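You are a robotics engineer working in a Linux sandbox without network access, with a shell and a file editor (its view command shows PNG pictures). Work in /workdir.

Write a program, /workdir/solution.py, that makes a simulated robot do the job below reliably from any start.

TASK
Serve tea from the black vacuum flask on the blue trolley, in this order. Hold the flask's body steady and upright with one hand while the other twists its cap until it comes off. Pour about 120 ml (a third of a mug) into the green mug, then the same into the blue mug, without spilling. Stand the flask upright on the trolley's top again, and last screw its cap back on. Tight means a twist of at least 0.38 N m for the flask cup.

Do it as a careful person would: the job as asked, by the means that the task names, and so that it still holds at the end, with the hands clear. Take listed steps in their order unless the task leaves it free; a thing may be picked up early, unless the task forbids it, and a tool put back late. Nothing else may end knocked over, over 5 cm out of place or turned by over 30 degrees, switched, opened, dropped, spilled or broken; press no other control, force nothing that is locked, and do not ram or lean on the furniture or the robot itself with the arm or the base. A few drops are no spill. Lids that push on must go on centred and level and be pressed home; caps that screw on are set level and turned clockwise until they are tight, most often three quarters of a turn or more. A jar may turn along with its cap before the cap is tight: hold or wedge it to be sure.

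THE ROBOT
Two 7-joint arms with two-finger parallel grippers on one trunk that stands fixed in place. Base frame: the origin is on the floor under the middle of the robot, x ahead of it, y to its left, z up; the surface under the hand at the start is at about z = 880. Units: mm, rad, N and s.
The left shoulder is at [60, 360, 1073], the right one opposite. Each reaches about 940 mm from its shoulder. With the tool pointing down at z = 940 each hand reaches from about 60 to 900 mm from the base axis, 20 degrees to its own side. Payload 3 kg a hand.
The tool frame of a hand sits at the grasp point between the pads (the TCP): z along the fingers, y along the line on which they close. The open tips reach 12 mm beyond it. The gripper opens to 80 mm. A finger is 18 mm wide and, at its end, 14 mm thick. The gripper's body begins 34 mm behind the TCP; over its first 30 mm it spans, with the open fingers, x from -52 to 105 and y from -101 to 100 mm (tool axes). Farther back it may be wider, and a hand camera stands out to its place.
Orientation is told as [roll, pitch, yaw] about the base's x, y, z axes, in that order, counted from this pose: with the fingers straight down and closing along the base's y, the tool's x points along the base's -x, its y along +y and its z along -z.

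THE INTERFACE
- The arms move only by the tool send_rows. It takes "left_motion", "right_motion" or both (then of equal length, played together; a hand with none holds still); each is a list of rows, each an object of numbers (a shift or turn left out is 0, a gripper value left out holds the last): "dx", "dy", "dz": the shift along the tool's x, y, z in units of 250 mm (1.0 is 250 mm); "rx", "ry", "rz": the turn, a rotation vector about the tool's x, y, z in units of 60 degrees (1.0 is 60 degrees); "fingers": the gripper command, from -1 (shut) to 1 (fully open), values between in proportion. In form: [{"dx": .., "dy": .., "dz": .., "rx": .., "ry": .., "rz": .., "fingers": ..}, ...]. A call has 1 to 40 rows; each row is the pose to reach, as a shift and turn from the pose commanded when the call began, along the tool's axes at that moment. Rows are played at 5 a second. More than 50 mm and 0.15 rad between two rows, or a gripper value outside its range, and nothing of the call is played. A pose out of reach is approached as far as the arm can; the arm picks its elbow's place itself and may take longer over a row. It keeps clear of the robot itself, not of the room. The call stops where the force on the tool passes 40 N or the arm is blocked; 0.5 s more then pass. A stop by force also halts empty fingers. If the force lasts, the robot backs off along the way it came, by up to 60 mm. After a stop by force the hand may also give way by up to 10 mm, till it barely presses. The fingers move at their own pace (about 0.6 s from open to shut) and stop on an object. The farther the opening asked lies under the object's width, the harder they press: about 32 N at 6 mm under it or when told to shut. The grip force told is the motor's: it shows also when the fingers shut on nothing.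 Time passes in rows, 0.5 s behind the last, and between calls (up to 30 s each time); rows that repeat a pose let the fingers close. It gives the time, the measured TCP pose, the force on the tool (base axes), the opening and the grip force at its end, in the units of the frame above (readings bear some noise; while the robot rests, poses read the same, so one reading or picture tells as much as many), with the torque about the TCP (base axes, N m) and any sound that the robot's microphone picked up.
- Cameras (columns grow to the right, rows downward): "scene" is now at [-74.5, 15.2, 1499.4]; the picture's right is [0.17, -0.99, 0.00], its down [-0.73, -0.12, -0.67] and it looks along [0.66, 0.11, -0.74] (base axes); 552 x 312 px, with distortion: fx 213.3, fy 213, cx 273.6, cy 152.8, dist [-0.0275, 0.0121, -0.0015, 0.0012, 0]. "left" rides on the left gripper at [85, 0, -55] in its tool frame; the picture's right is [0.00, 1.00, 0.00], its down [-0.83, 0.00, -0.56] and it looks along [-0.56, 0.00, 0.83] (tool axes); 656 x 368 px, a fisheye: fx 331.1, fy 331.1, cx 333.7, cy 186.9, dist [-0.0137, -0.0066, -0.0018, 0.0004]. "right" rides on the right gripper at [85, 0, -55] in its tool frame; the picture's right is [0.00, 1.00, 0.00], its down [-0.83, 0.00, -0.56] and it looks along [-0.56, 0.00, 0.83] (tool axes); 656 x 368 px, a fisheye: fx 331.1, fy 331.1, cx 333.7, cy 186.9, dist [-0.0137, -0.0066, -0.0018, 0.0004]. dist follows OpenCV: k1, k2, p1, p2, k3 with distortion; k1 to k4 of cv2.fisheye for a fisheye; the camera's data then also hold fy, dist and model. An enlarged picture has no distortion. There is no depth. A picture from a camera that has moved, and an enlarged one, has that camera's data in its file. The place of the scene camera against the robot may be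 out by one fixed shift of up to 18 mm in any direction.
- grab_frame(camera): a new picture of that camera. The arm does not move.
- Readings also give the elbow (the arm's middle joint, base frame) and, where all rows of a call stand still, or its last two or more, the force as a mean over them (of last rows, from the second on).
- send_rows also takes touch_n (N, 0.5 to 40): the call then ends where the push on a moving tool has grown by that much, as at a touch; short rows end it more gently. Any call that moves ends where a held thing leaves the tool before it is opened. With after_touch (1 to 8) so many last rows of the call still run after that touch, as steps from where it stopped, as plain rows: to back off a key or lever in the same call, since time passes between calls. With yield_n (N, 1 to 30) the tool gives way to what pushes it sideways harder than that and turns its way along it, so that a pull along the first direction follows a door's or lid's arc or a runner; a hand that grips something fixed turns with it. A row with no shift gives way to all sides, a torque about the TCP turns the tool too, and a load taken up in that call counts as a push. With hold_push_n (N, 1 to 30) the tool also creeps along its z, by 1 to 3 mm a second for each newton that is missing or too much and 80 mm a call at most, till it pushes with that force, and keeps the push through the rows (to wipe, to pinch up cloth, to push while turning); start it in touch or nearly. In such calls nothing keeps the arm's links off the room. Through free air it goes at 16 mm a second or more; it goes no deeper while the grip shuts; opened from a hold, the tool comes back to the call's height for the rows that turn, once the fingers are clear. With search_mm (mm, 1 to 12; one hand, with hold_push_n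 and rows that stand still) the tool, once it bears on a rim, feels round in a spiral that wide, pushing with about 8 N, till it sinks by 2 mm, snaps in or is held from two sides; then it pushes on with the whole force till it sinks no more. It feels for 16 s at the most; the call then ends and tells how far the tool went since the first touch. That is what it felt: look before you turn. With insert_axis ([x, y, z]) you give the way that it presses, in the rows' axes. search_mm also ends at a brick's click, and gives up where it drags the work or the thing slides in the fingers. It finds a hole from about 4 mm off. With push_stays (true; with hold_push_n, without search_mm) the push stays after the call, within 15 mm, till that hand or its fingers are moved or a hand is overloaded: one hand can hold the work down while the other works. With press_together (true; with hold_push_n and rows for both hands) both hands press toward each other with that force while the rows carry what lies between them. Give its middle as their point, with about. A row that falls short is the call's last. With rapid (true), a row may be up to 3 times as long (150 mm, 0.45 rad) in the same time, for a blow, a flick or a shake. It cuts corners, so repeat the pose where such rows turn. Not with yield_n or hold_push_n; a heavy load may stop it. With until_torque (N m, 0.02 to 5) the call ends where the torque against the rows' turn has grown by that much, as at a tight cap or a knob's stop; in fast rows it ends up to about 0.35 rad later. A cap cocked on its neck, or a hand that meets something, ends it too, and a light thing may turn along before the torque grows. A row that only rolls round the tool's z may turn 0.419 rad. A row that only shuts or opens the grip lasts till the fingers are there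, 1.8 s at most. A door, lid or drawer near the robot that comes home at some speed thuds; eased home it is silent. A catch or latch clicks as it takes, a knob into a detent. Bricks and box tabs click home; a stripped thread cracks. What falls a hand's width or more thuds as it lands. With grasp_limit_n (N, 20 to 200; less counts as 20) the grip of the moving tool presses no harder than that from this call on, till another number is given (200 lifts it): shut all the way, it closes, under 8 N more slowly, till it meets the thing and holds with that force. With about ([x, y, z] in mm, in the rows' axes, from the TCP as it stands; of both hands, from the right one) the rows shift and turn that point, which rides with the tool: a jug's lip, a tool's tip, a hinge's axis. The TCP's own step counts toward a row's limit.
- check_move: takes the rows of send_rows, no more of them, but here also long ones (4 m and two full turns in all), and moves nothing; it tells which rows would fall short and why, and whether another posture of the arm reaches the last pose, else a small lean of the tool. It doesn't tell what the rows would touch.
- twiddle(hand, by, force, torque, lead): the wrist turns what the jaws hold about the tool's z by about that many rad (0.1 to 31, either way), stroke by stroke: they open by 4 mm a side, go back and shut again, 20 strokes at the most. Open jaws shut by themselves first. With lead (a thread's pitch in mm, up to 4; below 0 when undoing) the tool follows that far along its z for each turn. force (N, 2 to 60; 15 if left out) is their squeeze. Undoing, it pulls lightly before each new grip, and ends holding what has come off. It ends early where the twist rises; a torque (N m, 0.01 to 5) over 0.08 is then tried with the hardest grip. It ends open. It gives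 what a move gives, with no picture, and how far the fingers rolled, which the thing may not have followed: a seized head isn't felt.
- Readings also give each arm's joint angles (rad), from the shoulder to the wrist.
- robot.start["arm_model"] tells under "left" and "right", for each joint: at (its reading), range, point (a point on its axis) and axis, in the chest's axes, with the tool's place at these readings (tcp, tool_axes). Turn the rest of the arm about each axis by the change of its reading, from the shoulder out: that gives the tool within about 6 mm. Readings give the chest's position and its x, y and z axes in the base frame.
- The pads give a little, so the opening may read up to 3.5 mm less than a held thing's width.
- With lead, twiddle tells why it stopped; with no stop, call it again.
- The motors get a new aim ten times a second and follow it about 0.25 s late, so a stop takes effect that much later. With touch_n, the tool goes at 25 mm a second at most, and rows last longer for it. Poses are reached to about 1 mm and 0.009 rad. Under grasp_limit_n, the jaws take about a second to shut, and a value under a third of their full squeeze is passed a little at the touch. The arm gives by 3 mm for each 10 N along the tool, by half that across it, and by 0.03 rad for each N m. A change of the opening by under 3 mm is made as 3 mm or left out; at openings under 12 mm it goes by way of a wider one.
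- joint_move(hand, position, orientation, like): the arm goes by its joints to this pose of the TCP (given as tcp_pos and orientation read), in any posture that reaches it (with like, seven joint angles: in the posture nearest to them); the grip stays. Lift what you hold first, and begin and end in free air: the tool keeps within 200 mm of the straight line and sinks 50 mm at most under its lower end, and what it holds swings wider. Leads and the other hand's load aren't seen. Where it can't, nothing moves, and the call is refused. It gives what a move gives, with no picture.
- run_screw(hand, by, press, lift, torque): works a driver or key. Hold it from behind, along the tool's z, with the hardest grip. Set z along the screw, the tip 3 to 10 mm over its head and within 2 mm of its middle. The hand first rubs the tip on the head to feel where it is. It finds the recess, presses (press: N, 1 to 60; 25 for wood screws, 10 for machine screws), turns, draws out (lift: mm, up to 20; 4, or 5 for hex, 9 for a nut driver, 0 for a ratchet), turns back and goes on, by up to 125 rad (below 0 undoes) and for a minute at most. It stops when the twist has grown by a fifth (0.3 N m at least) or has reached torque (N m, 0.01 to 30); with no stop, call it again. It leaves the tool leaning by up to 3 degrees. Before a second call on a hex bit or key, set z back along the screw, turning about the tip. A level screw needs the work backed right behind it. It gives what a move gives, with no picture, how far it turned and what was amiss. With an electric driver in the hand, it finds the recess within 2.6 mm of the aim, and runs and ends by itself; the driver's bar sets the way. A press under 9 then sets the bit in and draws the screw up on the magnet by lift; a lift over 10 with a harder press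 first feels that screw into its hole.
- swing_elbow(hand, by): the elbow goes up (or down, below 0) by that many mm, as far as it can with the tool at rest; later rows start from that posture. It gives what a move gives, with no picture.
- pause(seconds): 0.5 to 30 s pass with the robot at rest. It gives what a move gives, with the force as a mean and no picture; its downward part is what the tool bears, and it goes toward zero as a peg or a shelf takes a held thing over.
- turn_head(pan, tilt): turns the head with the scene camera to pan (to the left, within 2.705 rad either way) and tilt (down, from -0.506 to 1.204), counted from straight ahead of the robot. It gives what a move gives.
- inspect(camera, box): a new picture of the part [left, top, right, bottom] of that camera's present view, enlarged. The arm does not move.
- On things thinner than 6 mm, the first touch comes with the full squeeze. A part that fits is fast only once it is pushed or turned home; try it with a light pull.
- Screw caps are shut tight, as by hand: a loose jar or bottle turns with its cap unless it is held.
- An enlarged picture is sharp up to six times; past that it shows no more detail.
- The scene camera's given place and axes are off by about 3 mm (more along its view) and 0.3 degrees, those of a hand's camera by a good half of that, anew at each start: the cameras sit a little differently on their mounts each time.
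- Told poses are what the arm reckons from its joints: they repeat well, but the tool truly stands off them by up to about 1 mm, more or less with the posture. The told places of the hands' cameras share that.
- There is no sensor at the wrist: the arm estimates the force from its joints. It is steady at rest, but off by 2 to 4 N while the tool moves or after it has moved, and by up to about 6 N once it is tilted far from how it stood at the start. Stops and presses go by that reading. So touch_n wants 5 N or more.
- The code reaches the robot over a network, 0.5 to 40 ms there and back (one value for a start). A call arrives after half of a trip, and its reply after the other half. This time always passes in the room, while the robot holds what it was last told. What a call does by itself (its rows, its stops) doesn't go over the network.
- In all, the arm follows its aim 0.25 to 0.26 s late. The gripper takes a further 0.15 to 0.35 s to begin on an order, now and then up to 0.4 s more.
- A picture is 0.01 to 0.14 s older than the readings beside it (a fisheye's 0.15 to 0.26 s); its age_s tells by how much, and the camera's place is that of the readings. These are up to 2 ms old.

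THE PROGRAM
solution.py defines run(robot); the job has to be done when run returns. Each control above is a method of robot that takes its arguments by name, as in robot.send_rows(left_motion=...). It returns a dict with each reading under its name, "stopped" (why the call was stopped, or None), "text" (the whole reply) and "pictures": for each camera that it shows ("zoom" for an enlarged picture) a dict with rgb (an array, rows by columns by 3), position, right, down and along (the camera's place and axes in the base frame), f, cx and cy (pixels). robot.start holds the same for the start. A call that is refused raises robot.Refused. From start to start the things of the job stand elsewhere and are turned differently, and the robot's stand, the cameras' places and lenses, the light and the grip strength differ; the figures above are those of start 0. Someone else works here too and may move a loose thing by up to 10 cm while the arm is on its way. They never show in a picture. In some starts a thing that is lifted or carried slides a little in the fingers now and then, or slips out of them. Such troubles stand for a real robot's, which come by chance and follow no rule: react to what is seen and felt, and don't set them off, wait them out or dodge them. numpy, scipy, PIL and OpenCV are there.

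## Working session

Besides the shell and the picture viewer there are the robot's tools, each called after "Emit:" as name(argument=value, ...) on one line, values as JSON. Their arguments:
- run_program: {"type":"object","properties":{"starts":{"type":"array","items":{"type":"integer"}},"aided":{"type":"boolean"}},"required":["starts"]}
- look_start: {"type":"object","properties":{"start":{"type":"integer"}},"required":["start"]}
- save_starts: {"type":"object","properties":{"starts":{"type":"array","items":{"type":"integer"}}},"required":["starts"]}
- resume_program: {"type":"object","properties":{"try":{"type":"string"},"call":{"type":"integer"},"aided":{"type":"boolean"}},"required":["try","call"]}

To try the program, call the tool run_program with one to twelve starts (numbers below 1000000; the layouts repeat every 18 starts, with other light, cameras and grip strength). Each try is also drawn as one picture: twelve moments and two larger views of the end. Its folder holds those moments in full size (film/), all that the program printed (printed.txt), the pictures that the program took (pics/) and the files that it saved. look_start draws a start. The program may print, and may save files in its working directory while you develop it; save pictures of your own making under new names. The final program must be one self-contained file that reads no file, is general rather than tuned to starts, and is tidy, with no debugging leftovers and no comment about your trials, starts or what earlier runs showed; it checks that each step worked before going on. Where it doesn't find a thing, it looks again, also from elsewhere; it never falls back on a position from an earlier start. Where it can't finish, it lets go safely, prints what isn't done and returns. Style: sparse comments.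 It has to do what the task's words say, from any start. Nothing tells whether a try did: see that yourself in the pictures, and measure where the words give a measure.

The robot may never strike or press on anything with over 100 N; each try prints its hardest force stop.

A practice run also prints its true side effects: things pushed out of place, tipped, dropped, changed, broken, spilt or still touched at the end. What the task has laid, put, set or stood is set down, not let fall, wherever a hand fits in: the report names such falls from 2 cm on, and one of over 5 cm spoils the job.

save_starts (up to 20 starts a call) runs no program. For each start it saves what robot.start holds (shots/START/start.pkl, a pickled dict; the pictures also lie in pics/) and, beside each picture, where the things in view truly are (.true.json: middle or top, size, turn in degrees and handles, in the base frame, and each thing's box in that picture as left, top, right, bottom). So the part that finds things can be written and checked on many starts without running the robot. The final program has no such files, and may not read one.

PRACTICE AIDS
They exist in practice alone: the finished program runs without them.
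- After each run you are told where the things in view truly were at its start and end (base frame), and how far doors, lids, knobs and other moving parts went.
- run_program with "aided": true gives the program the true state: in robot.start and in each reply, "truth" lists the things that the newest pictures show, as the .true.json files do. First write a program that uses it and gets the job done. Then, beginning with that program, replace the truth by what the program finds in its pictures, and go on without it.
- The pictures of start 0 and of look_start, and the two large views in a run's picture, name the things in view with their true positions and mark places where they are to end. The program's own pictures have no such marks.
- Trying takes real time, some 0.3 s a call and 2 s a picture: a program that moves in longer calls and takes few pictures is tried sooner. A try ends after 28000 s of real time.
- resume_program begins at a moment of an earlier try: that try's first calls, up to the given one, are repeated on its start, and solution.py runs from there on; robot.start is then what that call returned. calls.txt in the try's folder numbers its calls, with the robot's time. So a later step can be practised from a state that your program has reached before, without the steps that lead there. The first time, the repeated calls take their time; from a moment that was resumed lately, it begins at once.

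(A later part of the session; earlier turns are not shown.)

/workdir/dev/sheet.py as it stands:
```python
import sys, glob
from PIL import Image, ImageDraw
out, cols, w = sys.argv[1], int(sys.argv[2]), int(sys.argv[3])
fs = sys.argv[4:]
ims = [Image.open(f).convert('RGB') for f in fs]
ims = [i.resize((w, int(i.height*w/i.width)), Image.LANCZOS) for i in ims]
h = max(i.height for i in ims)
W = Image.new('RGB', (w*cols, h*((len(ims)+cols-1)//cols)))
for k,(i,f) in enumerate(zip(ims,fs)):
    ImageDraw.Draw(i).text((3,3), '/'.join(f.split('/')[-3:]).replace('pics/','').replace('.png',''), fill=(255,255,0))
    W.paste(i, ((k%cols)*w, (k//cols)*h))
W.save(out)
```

```bash
cd /workdir; cat dev/src/c_plan.py
```

```text
# Models and plans

HAND_SKIN = np.vstack([
    lattice([-10, 10], [-54, 54], [12]), lattice([-10, 10], [-68, 68], [-24]),
    lattice([-32, 32], [-75, -38, 0, 38, 75], [-34, -66, -100]), lattice([-24, 24], [-101, 101], [-34, -66, -100]),
    lattice([-52], [-30, 30], [-40, -90]), lattice([65, 105], [-26, 26], [-34, -80]),
    rings([(48, -120), (52, -160), (55, -200), (55, -240), (55, -280)], 8)])
HAND_BALLS = np.array([[0, -65, -65, 50], [0, 0, -70, 55], [0, 65, -65, 50], [82, 0, -58, 38], [0, -45, -8, 28],
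                       [0, 45, -8, 28], [0, 0, 8, 48], [0, 0, -140, 55], [0, 0, -220, 65]], float)
# A chair frame hangs from the hoist, sloping up toward the trolley's left edge; placed from the middle of the top.
SLUNG_FRAME = np.array([[x, 400 + s, 700 - s] for x, s in lattice(around(225, 45), np.arange(0, 400, 50))])
CAP_SKIN = np.vstack([HAND_SKIN, rings([(CAP_R, 61)], 12)])  # With room for a cap that slides in the fingers.
FLASK_SKIN = rings([(FLASK_R, h) for h in np.linspace(0, SHOULDER_H, 7)]
                   + [(NECK_R, h) for h in np.linspace(205, FLASK_H, 3)], 16)


class Arm:
    def __init__(self, start, hand):
        model, chest = start["arm_model"][hand], np.array(start["chest position"])
        self.zero = np.array(model["at"])
        self.low, self.high = np.array(model["range"]).T
        self.low[3] = 0.45  # The elbow is at full stretch here, well before its stop.
        self.points, self.axes = np.array(model["point"]) + chest, unit(np.array(model["axis"]))
        self.mirror = 1 if hand == "right" else -1
        self.tcp = np.array(model["tcp"]) + chest
        self.tool = Rotation.from_matrix(np.array(model["tool_axes"]).T).as_matrix()

    def forward(self, q):
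        R, t = np.eye(3), np.zeros(3)
        points, axes = np.empty((7, 3)), np.empty((7, 3))
        for i in range(7):
            points[i], axes[i] = R @ self.points[i] + t, R @ self.axes[i]
            R = R @ spin(self.axes[i], q[i] - self.zero[i])
            t = points[i] - R @ self.points[i]
        return (R @ self.tcp + t, R @ self.tool), points, axes

    def solve(self, pose, q, rounds):
        mid, half = (self.low + self.high) / 2, (self.high - self.low) / 2
        for n in range(rounds):
            (p, R), points, axes = self.forward(q)
            error = np.r_[(pose[0] - p) / 300, rotvec(pose[1] @ R.T)]
            if np.linalg.norm(error) < 2e-3 and n > 1:
                return q
            J = np.vstack([np.cross(axes, p - points).T / 300, axes.T])
            inverse = J.T @ np.linalg.inv(J @ J.T + 1e-3 * np.eye(6))
            relief = -0.15 * ((q - mid) / half) ** 5 * (n < rounds // 3)
            dq = inverse @ error + relief - inverse @ (J @ relief)
            q = np.clip(q + dq * min(1, 0.4 / (np.abs(dq).max() + 1e-9)), self.low, self.high)
        return None

    def trace(self, q, poses):
        """Joint angles along the poses, or None where the arm cannot follow them."""
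        path = []
        for pose in poses:
            q = self.solve(pose, q, 14 if path else 40)
            if q is None:
                return None
            path.append(q)

    def margin(self, path):
        return -1.0 if path is None else float(np.minimum(path - self.low, self.high - path).min())

    def balls(self, q):
        """The hand, the forearm and the plate on its side as rows of middle and radius."""
        tool, joints, axes = self.forward(q)
        plate = joints[5] + self.mirror * (72 * axes[5] - np.outer([0, 65, 130], axes[4]))
        middles = np.vstack([placed(HAND_BALLS[:, :3], tool), np.linspace(joints[3], joints[5], 6), plate])
        return np.c_[middles, np.r_[HAND_BALLS[:, 3], [75] * 6, 62, 56, 48]]


def ball_gap(a, b):
    return float((np.linalg.norm(a[:, None, :3] - b[:, :3], axis=2) - a[:, None, 3] - b[:, 3]).min())


def sight_gap(eye, points, balls):
    """How far the lines from the eye to the points pass from the balls."""
    rays = points - eye
    along = np.clip((balls[:, :3] - eye) @ rays.T / (rays * rays).sum(1), 0, 1)
    return (np.linalg.norm(eye + along[..., None] * rays - balls[:, None, :3], axis=2) - balls[:, 3:]).min(0)


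class Trolley:
    def __init__(self, centre, turn):
        self.centre, self.turn, self.top = centre, turn, ROUGH_TOP
        self.things, self.cap_axis = {}, UP

    def point(self, xy, height=0.0):
        return np.r_[xy, self.top + height]

    def overhang(self, xy):
        return (np.abs((xy - self.centre) @ spin(UP, self.turn)[:2, :2]) - MAT_HALF).max(-1)

    def places(self, near, step, inset):
        """Places on the top, nearest first."""
        places = near + lattice(around(800, step), around(800, step))
        places = places[self.overhang(places) < -inset]
        return places[np.argsort(np.linalg.norm(places - near, axis=1))]

    def overhead(self):
        middles = placed(SLUNG_FRAME, upright(self.centre, self.top, self.turn))
        return np.c_[middles, np.full(len(middles), 50)]

    def with_flask(self, xy):
        """The top as the cap meets it."""
        other = copy(self)
        other.things = {"flask": xy, **{colour: self.things[colour] for colour in COLOURS}}
        return other

    def posts(self, but=None):
        """The things on the top as cylinders; a mug's handle may be turned any way."""
        return [(xy, r, self.top + h) for name, xy in self.things.items() if name != but for r, h in POSTS[name]]

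    def gap(self, points, but=None):
        return min(np.maximum(np.linalg.norm(points[:, :2] - xy, axis=1) - r, points[:, 2] - z).min()
                   for xy, r, z in self.posts(but))

    def rise(self, points, over):
        """How far the points have to go up to pass that far over the top and the things on it."""
        floor = np.full(len(points), self.top)
        for xy, r, z in self.posts():
            near = np.linalg.norm(points[:, :2] - xy, axis=1) < r + 12
            floor[near] = np.maximum(floor[near], z)
        return float((floor + over - points[:, 2]).max())


class Hold:
    """How the flask sits in the right hand: the height of the grip, its axis's depth and lean in the pads."""

    def __init__(self, height=GRIP_H, depth=GRIP_DEPTH, lean=0.0):
        self.height, self.depth, self.lean = height, depth, lean
        self.axes = spin([0, 1, 0], lean) @ side_axes(0).T
        self.foot = depth * UP - height * self.axes[:, 2]

    def slid(self, mm):
        return Hold(self.height + mm, self.depth, self.lean)

    def flask(self, tool):
        return placed(self.foot, tool), tool[1] @ self.axes

    def tool(self, flask):
        R = flask[1] @ self.axes.T
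        return flask[0] - R @ self.foot, R

    def skin(self, flask):
        return np.vstack([placed(FLASK_SKIN, flask), placed(HAND_SKIN, self.tool(flask))])

    def balls(self, arm, q):
        middles = placed(np.outer([25, 70, 115, 160, 220], UP), self.flask(arm.forward(q)[0]))
        return np.vstack([arm.balls(q), np.c_[middles, [45, 45, 45, 45, 32]]])


class Pour:
    """Flask poses that bring the lip over a mug as the flask tilts (degrees) toward a bearing."""

    def __init__(self, trolley, hold, mug, bearing, hand_side):
        self.mug, self.bearing, self.hand_side = mug, bearing, hand_side
        self.lip = trolley.point(mug, MUG_H + 18) - 8 * heading(bearing)
        self.tilts = np.linspace(FIRST_TILT, LAST_TILT, 10)
        self.lifts = np.array([max(0.0, trolley.rise(hold.skin(self.lowest(t)), 13)) for t in self.tilts])
        foot = self.at(FIRST_TILT)[0]
        self.early = np.linspace(0, FIRST_TILT, 6)
        self.feet = np.array([foot + UP * trolley.rise(hold.skin((foot, self.axes(t))), CLEARANCE)
                              for t in self.early[:-1]] + [foot])

    def axes(self, tilt):
        return spin(np.cross(UP, heading(self.bearing)), np.radians(tilt)) @ spin(UP, self.bearing + self.hand_side)

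    def lowest(self, tilt):
        R = self.axes(tilt)
        return self.lip - R @ (FLASK_H * UP + NECK_R * heading(-self.hand_side)), R

    def at(self, tilt):
        if tilt < FIRST_TILT:
            return np.array([np.interp(tilt, self.early, c) for c in self.feet.T]), self.axes(tilt)
        return raised(self.lowest(tilt), np.interp(tilt, self.tilts, self.lifts))

    def between(self, a, b, step):
        return [self.at(t) for t in np.linspace(a, b, 1 + max(1, int(np.ceil(abs(b - a) / step))))[1:]]


def low_way(trolley, skin, a, b, slope):
    """Poses over the line from a to b, as low as the things on the top allow."""
    way = [a] + steps(a, b, 12, 0.05)
    need = np.array([max(0.0, trolley.rise(skin(pose), CLEARANCE)) for pose in way])
    index = np.arange(len(way))
    return [raised(pose, (need - slope * np.maximum(0, np.abs(index - k) - 1)).max()) for k, pose in enumerate(way)]


def flask_way(trolley, hold, a, b):
    return through([a, *low_way(trolley, hold.skin, a, b, 8), b], 16, 0.06)


def cap_way(trolley, flask, start, grip):
    """The left hand's way with the cap to over a grip on the top: from another grip, or with None from the neck."""
    start = start or (np.r_[flask, grip[0][2]], grip[1])
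    return low_way(trolley.with_flask(flask), lambda tool: placed(CAP_SKIN, tool), start, grip, 70)


def backed(tool, mm):
    return tool[0] - mm * tool[1][:, 2], tool[1]


def hand_gap(trolley, tool, standoff):
    return trolley.gap(np.vstack([placed(HAND_SKIN, backed(tool, d)) for d in np.linspace(0, standoff, 8)]))


def plan_grasp(arm, trolley, xy):
    """The side from which to take the flask, and from how far off; or None."""
    options = []
    for azimuth, standoff in lattice(np.radians(np.arange(30, 156, 5)), [210, 140, 75]):
        tool = Hold().tool(upright(xy, trolley.top, azimuth))
        gap = hand_gap(trolley, tool, standoff)
        if gap > -15:
            margin = arm.margin(arm.trace(SIDE_POSTURE, [backed(tool, d) for d in np.linspace(standoff, 0, 4)]))
            score = min(gap, 25) / 12 + 3 * min(margin, 0.45) + standoff / 200 - 0.4 * abs(azimuth - np.pi / 2)
            options += [(score, azimuth, standoff)] * (margin > 0.05)
    return max(options)[1:] if options else None


def cap_pose(trolley, xy):
    return trolley.point(xy, CAPPED_H - CAP_DEPTH), down_axes(np.radians(30))


def plan_stand(arm, q, trolley, hold, here, near, suits):
    """An upright flask pose on the top, as near to a place as the other things and the arm allow; or None."""
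    places = trolley.places(near, 20, 55)
    options = lattice(np.arange(len(places)), np.radians(np.arange(50, 141, 10)))
    index, azimuths = options[:, 0].astype(int), options[:, 1]
    costs = (np.linalg.norm(places - near, axis=1)[index] / 100 + 0.4 * np.abs(azimuths - np.pi / 2)
             + 0.3 * np.abs(azimuths - bearing_of(here[1][:, 0])))
    unsuited = set()
    for k in np.argsort(costs):
        spot = upright(places[index[k]], trolley.top, azimuths[k])
        tool = Hold().tool(spot)
        if index[k] in unsuited or trolley.gap(placed(FLASK_SKIN, spot)) < 25 or hand_gap(trolley, tool, 90) < 15:
            continue
        path = arm.trace(q, steps(hold.tool(here), tool, 60, 0.25) + [backed(tool, 90)])
        if arm.margin(path) > 0.08:
            if suits(spot[0][:2], Hold().balls(arm, path[-2])):
                return spot
            unsuited.add(index[k])
    return None


def plan_pour(arm, q, trolley, hold, here, mug, in_view):
    """The lowest pour that the arm follows with ease and that can be watched, and its joint angles; or None."""
    options = []
    for bearing, hand_side in np.radians(lattice(np.arange(-20, 181, 10), np.arange(-60, 76, 15))):
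        if 40 < np.degrees(bearing + hand_side) < 165:
            pour = Pour(trolley, hold, mug, bearing, hand_side)
            cost = (pour.lifts[4:8].mean() / 25 + (pour.feet[:, 2].max() - trolley.top) / 150
                    + max(0.0, trolley.overhang(pour.feet[0, :2]) + 30) / 100 + 0.15 * abs(abs(hand_side) - 0.7)
                    + apart(pour.feet[0], here[0]) / 2000)
            options.append((cost, pour))
    lowest, best = np.inf, None
    for cost, pour in sorted(options, key=lambda option: option[0]):
        if cost > lowest:
            break
        way, tilting = flask_way(trolley, hold, here, pour.at(0)), pour.between(0, LAST_TILT, 8)
        path = arm.trace(q, [hold.tool(f) for f in way[::-4][::-1] + tilting])
        if path is not None:
            lift = max(foot[2] for foot, _ in way) - pour.feet[0, 2]
            cost += (lift / 200 + 6 * max(0.0, 0.4 - arm.margin(path[-len(tilting):]))
                     + 3 * max(0.0, 0.2 - arm.margin(path)))
            path = path[-len(tilting) - 1:]
            if cost < lowest and in_view(pour, path):
                lowest, best = cost, (pour, path)
    return best


def swept_in_serving(arm, q, trolley, hold, stand, in_view):
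    """Points that the flask and the right hand will pass low over the top."""
    poses = [stand]
    for colour in COLOURS:
        plan = plan_pour(arm, q, trolley, hold, poses[-1], trolley.things[colour], in_view)
        if plan:
            pour, q = plan[0], plan[1][0]
            poses += flask_way(trolley, hold, poses[-1], pour.at(0)) + pour.between(LAST_TILT, 0, 8)
    poses += flask_way(trolley, hold, poses[-1], stand)
    points = np.vstack([hold.skin(f) for f in poses])
    return points[points[:, 2] < trolley.top + CAP_H + CLEARANCE]


def aloft(trolley, pose):
    """A pose of the empty left hand that passes over the flask, a little nearer to its shoulder."""
    return trolley.point(pose[0][:2] + [-60, 35], 305), pose[1]


def leaves_room(trolley, cap, obstacles):
    return ball_gap(np.r_[trolley.point(cap, 130), 85][None], obstacles) > 0


def cap_grip(trolley, xy, azimuth, lying=False, slant=0.0):
    """The left hand's pose round the cap on the top, leaning toward its camera's side by the slant."""
    side = np.sign(slant) * heading(azimuth)
    if lying:
        offset = 21 * side + (CAP_R + 7) * UP
    else:
        offset = 8 * side + (CAP_H - (10 if slant else CAP_DEPTH)) * UP
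    return trolley.point(xy) + offset, spin(np.cross(UP, heading(azimuth)), slant) @ down_axes(azimuth)


def plan_cap_grip(arm, q, trolley, xy, way, obstacles, room, azimuths=WRIST_AZIMUTHS, slants=()):
    """The best azimuth for the left hand at a place on the top and on the cap's way to it; or None."""
    highest, best, obstacles = -np.inf, None, np.vstack([obstacles, trolley.overhead()])
    for azimuth in azimuths:
        grip = cap_grip(trolley, xy, azimuth)
        leaning = [cap_grip(trolley, xy, azimuth, True, slant) for slant in slants]
        gap = trolley.gap(np.vstack([placed(HAND_SKIN, pose) for pose in (grip, *leaning)]), but="cap")
        if gap > room:
            path = arm.trace(q, [aloft(trolley, grip), raised(grip, 115), *leaning, grip, *way(grip)[:5:-2]])
            if arm.margin(path) > 0.1 + room / 100:
                gap = min(gap, ball_gap(np.vstack([arm.balls(j) for j in path]), obstacles))
                score = min(gap, 50) / 25 + 3 * min(arm.margin(path), 0.5) - 0.2 * abs(wrapped(azimuth - 1))
                if gap > room and score > highest:
                    highest, best = score, azimuth
    return best


def plan_cap_place(arm, q, trolley, near, way, obstacles, shunned=None, slants=()):
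    """A place and an azimuth for the cap near a point: clear of the edges, the mugs and the shunned ones; or None."""
    places = trolley.places(near, 20, 50)
    distances = np.linalg.norm(places - near, axis=1)
    line = np.linspace(near + (places - near) * 130 / np.maximum(distances, 130)[:, None], places, 10)
    off_mugs = KDTree([trolley.things[colour] for colour in COLOURS]).query(line)[0].min(0)
    costs = distances / 2 + 2 * np.maximum(0, 120 + trolley.overhang(line).max(0)) + 4 * np.maximum(0, 120 - off_mugs)
    if shunned is not None:
        costs += 8 * np.maximum(0, 70 - KDTree(shunned[:, :2]).query(places)[0])
    order = np.argsort(costs)
    for xy in places[order[off_mugs[order] > 70]]:
        if leaves_room(trolley, xy, obstacles) and trolley.gap(trolley.point(xy)[None], but="cap") > CAP_RIM_R + 10:
            azimuth = plan_cap_grip(arm, q, trolley, xy, way, obstacles, 7 if len(slants) else 12, slants=slants)
            if azimuth is not None:
                return xy, azimuth
    return None


def view_pose(target, bearing, distance, slope=np.radians(58), off_axis=np.radians(17)):
    """Tool pose whose camera sees the target clear of the fingers."""
    h = heading(bearing)
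    R = spin(np.cross(UP, h), slope + off_axis - np.pi / 2) @ down_axes(bearing + np.pi)
    return target - distance * (h * np.cos(slope) - UP * np.sin(slope)) - R @ CAMERA, R


def plan_view(arm, q, trolley, here, xy, distances, obstacles, dislike):
    """The bearing and pose from which the left camera best sees a place, clear of the obstacles; or None."""
    highest, best, obstacles = -np.inf, None, np.vstack([obstacles, trolley.overhead()])
    for bearing, distance in lattice(np.radians(np.arange(-150, 51, 10)), distances):
        pose = view_pose(trolley.point(xy, 60), bearing, distance)
        score = -dislike(bearing, placed(CAMERA, pose)) - distance / 400
        path = arm.trace(q, steps(here, pose, 70, 0.3)) if score + 4 > highest else None
        if path is not None:
            gap = ball_gap(np.vstack([arm.balls(j) for j in path]), obstacles)
            score += min(gap, 60) / 25 + 4 * min(arm.margin(path), 0.4)
            if gap > 5 and score > highest:
                highest, best = score, (bearing, pose)
    return best
```

```bash
cd /workdir; P=runs/044_start145/pics; python3 dev/sheet.py /tmp/s1.png 3 560 $P/058_left.png $P/070_left.png $P/071_zoom.png $P/383_left.png $P/384_zoom.png $P/389_left.png $P/390_zoom.png $P/395_left.png $P/404_left.png $P/405_zoom.png $P/439_left.png $P/440_zoom.png
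```

```text
(no output)
```

View /tmp/s1.png

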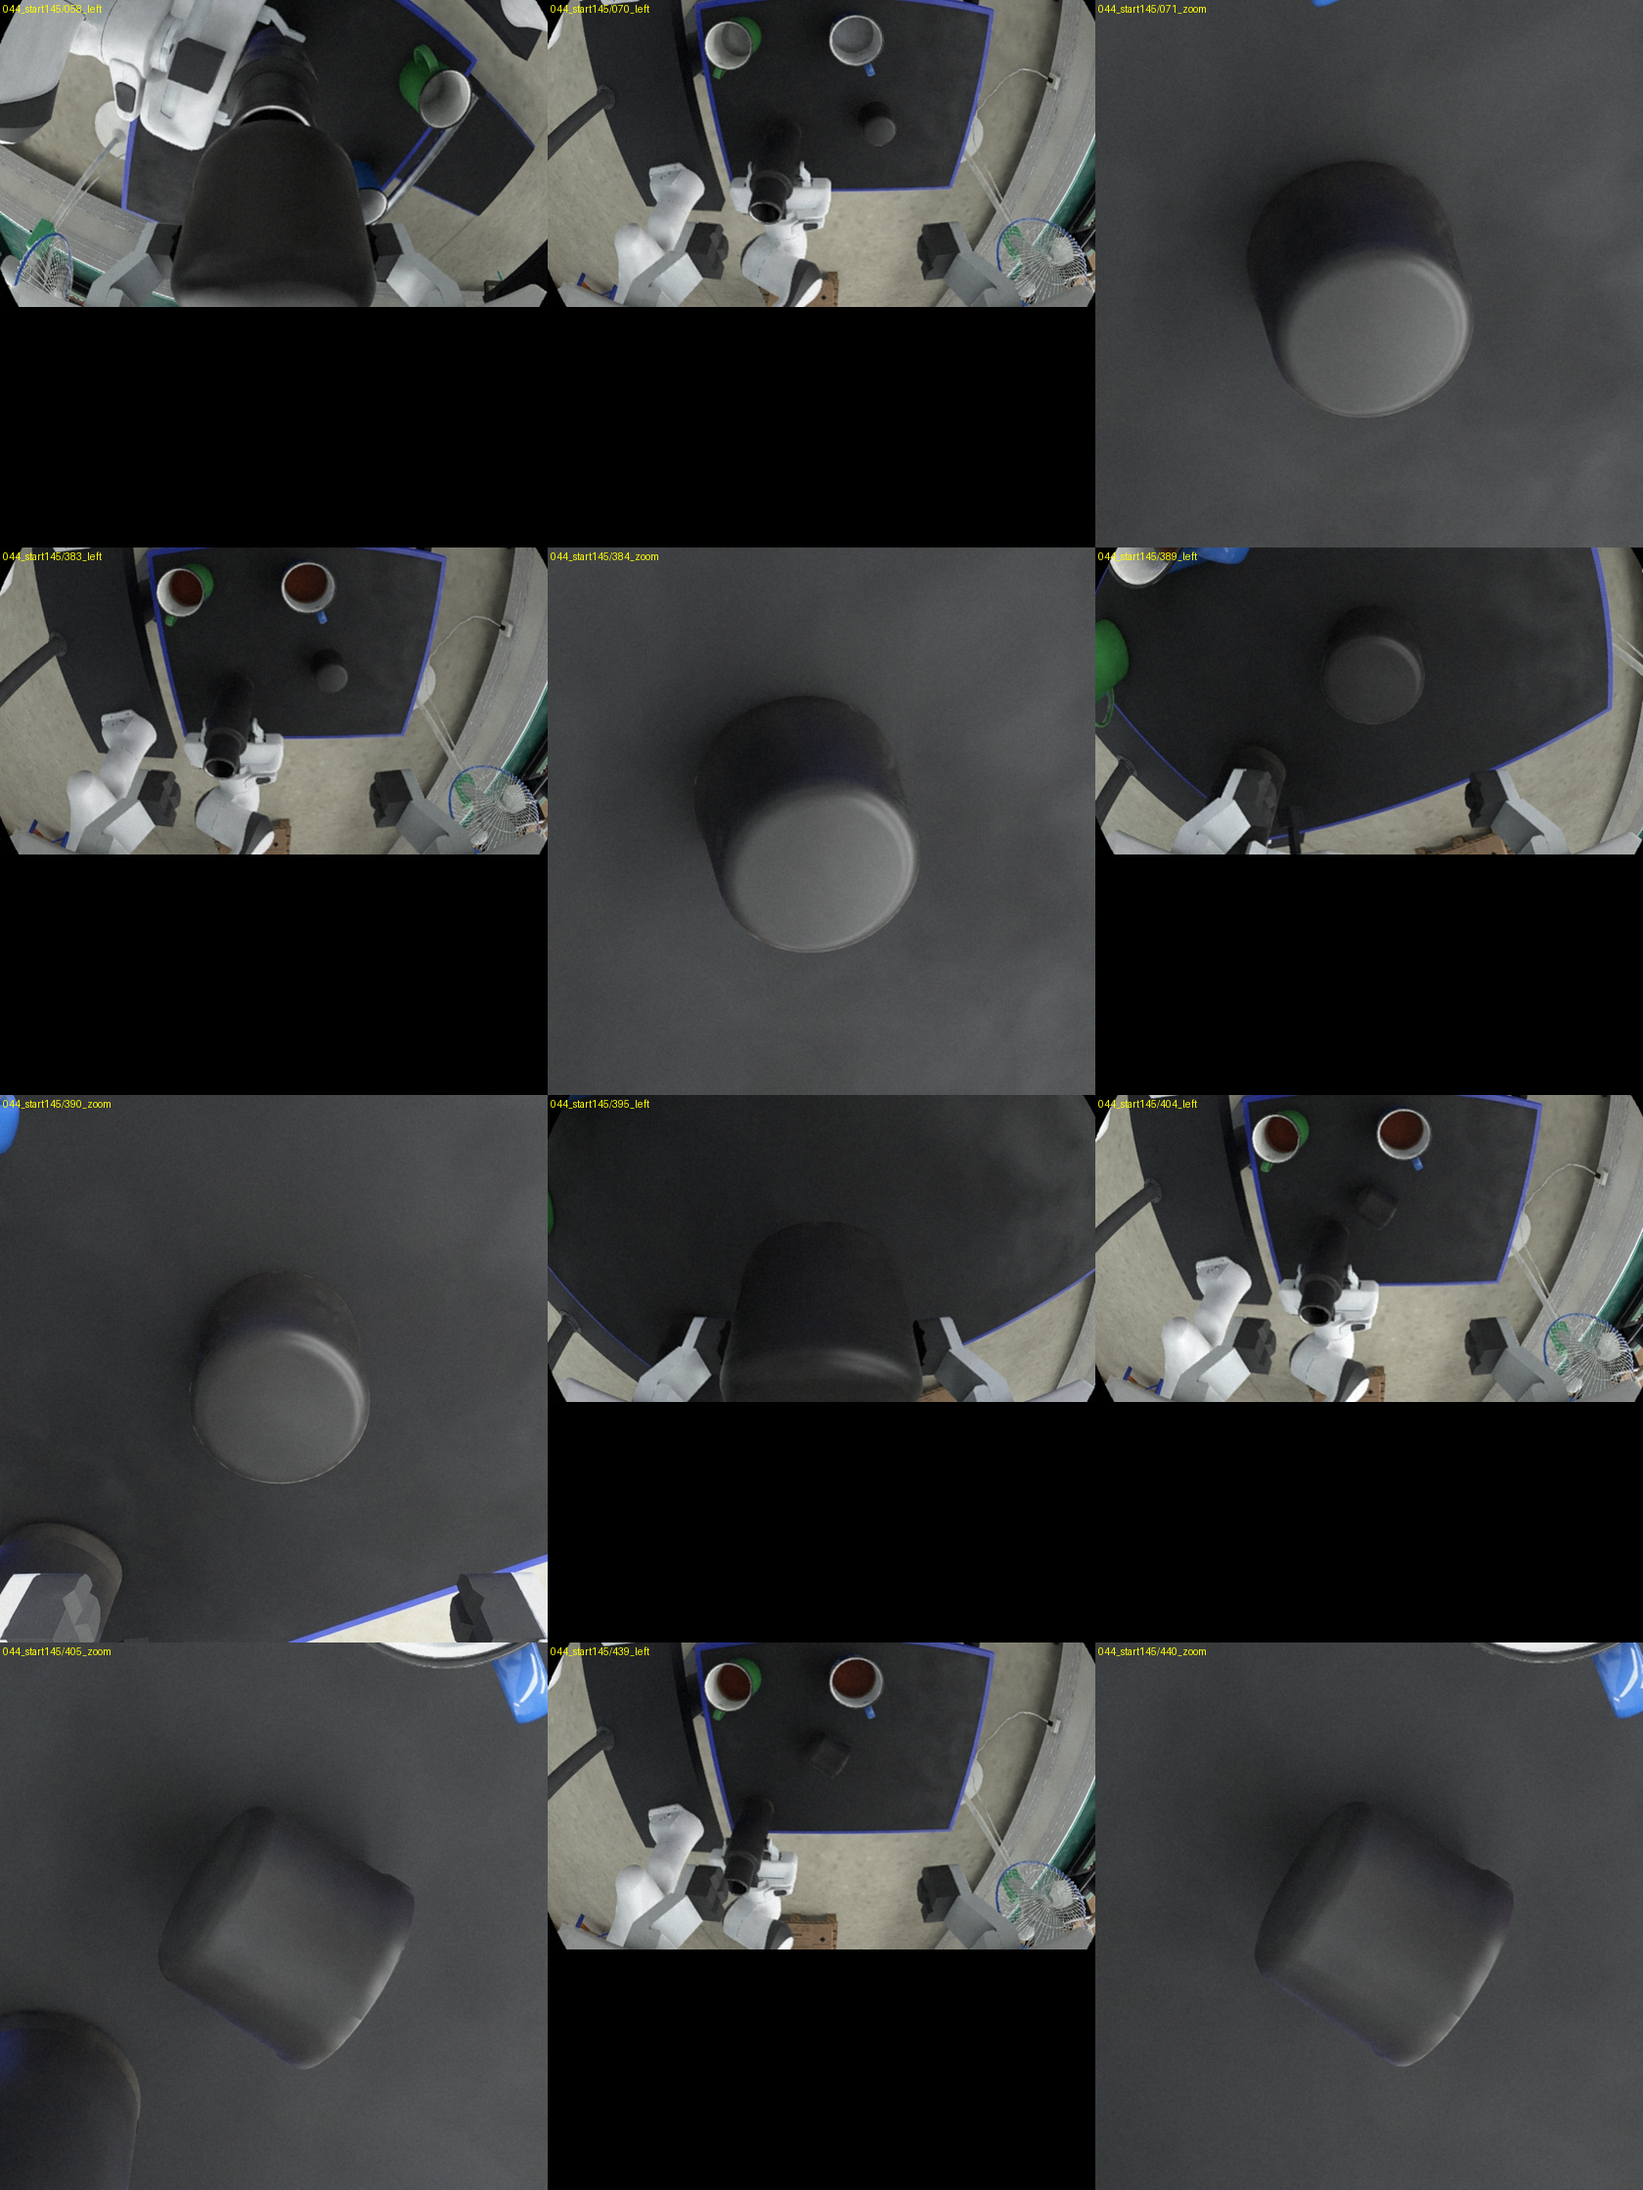

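```bash
cd /workdir; ls dev | tr '\n' ' '; echo; ls shots | wc -l; ls shots | tr '\n' ' '; cat dev/mk.sh; grep -l "tip_cap\|azimuth_for_cap\|plan_cap_grip" dev/*.py; nproc
```

```text
build.sh capdata.pkl capf.py dbg.py e1.py e10.py e11.py e12.py e13.py e14.py e15.py e16.py e17.py e18.py e19.py e2.py e20.py e21.py e3.py e4.py e5.py e6.py e7.py e8.py e9.py ed.py final_v5.py final_v6.py final_v7.py final_v8.py h.py kin.py lg.py mk.sh mot.py o.png p1.py p2.py p3.py p4.py p5.py plan.py profiles.pkl r1.py r2.py r3.py r4.py rel.py see.py see2.py sheet.py src src_v1 src_v2 src_v3 src_v4 src_v5 src_v6 src_v6a src_v7 src_v8 sum.py t1.py t10.py t11.py t12.py t13.py t14.py t15.py t16.py t17.py t18.py t19.py t2.py t20.py t21.py t22.py t23.py t24.py t25.py t26.py t27.py t28.py t29.py t3.py t30.py t31.py t32.py t33.py t34.py t35.py t36.py t37.py t38.py t39.py t4.py t40.py t41.py t42.py t43.py t5.py t50.py t51.py t52.py t53.py t54.py t55.py t56.py t6.py t60.py t61.py t62.py t63.py t64.py t65.py t66.py t67.py t68.py t7.py t70.py t71.py t72.py t73.py t74.py t75.py t76.py t77.py t78.py t8.py t80.py t81.py t82.py t83.py t84.py t85.py t86.py t87.py t88.py t89.py t9.py t90.py util.py 
18
0 1 10 11 12 13 14 15 16 17 2 3 4 5 6 7 8 9 #!/bin/sh
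# mk.sh test.py : library + spy + a test's run()
cd /workdir/dev/src
cat a_*.py b_*.py c_*.py d_*.py > ../../solution.py
cat ../$1 >> ../../solution.py
cat z_*.py >> ../../solution.py
dev/e11.py
dev/e12.py
dev/final_v5.py
dev/final_v6.py
dev/final_v7.py
dev/final_v8.py
dev/p1.py
dev/p2.py
dev/p3.py
dev/p4.py
dev/p5.py
dev/t20.py
dev/t27.py
dev/t55.py
dev/t80.py
2
```

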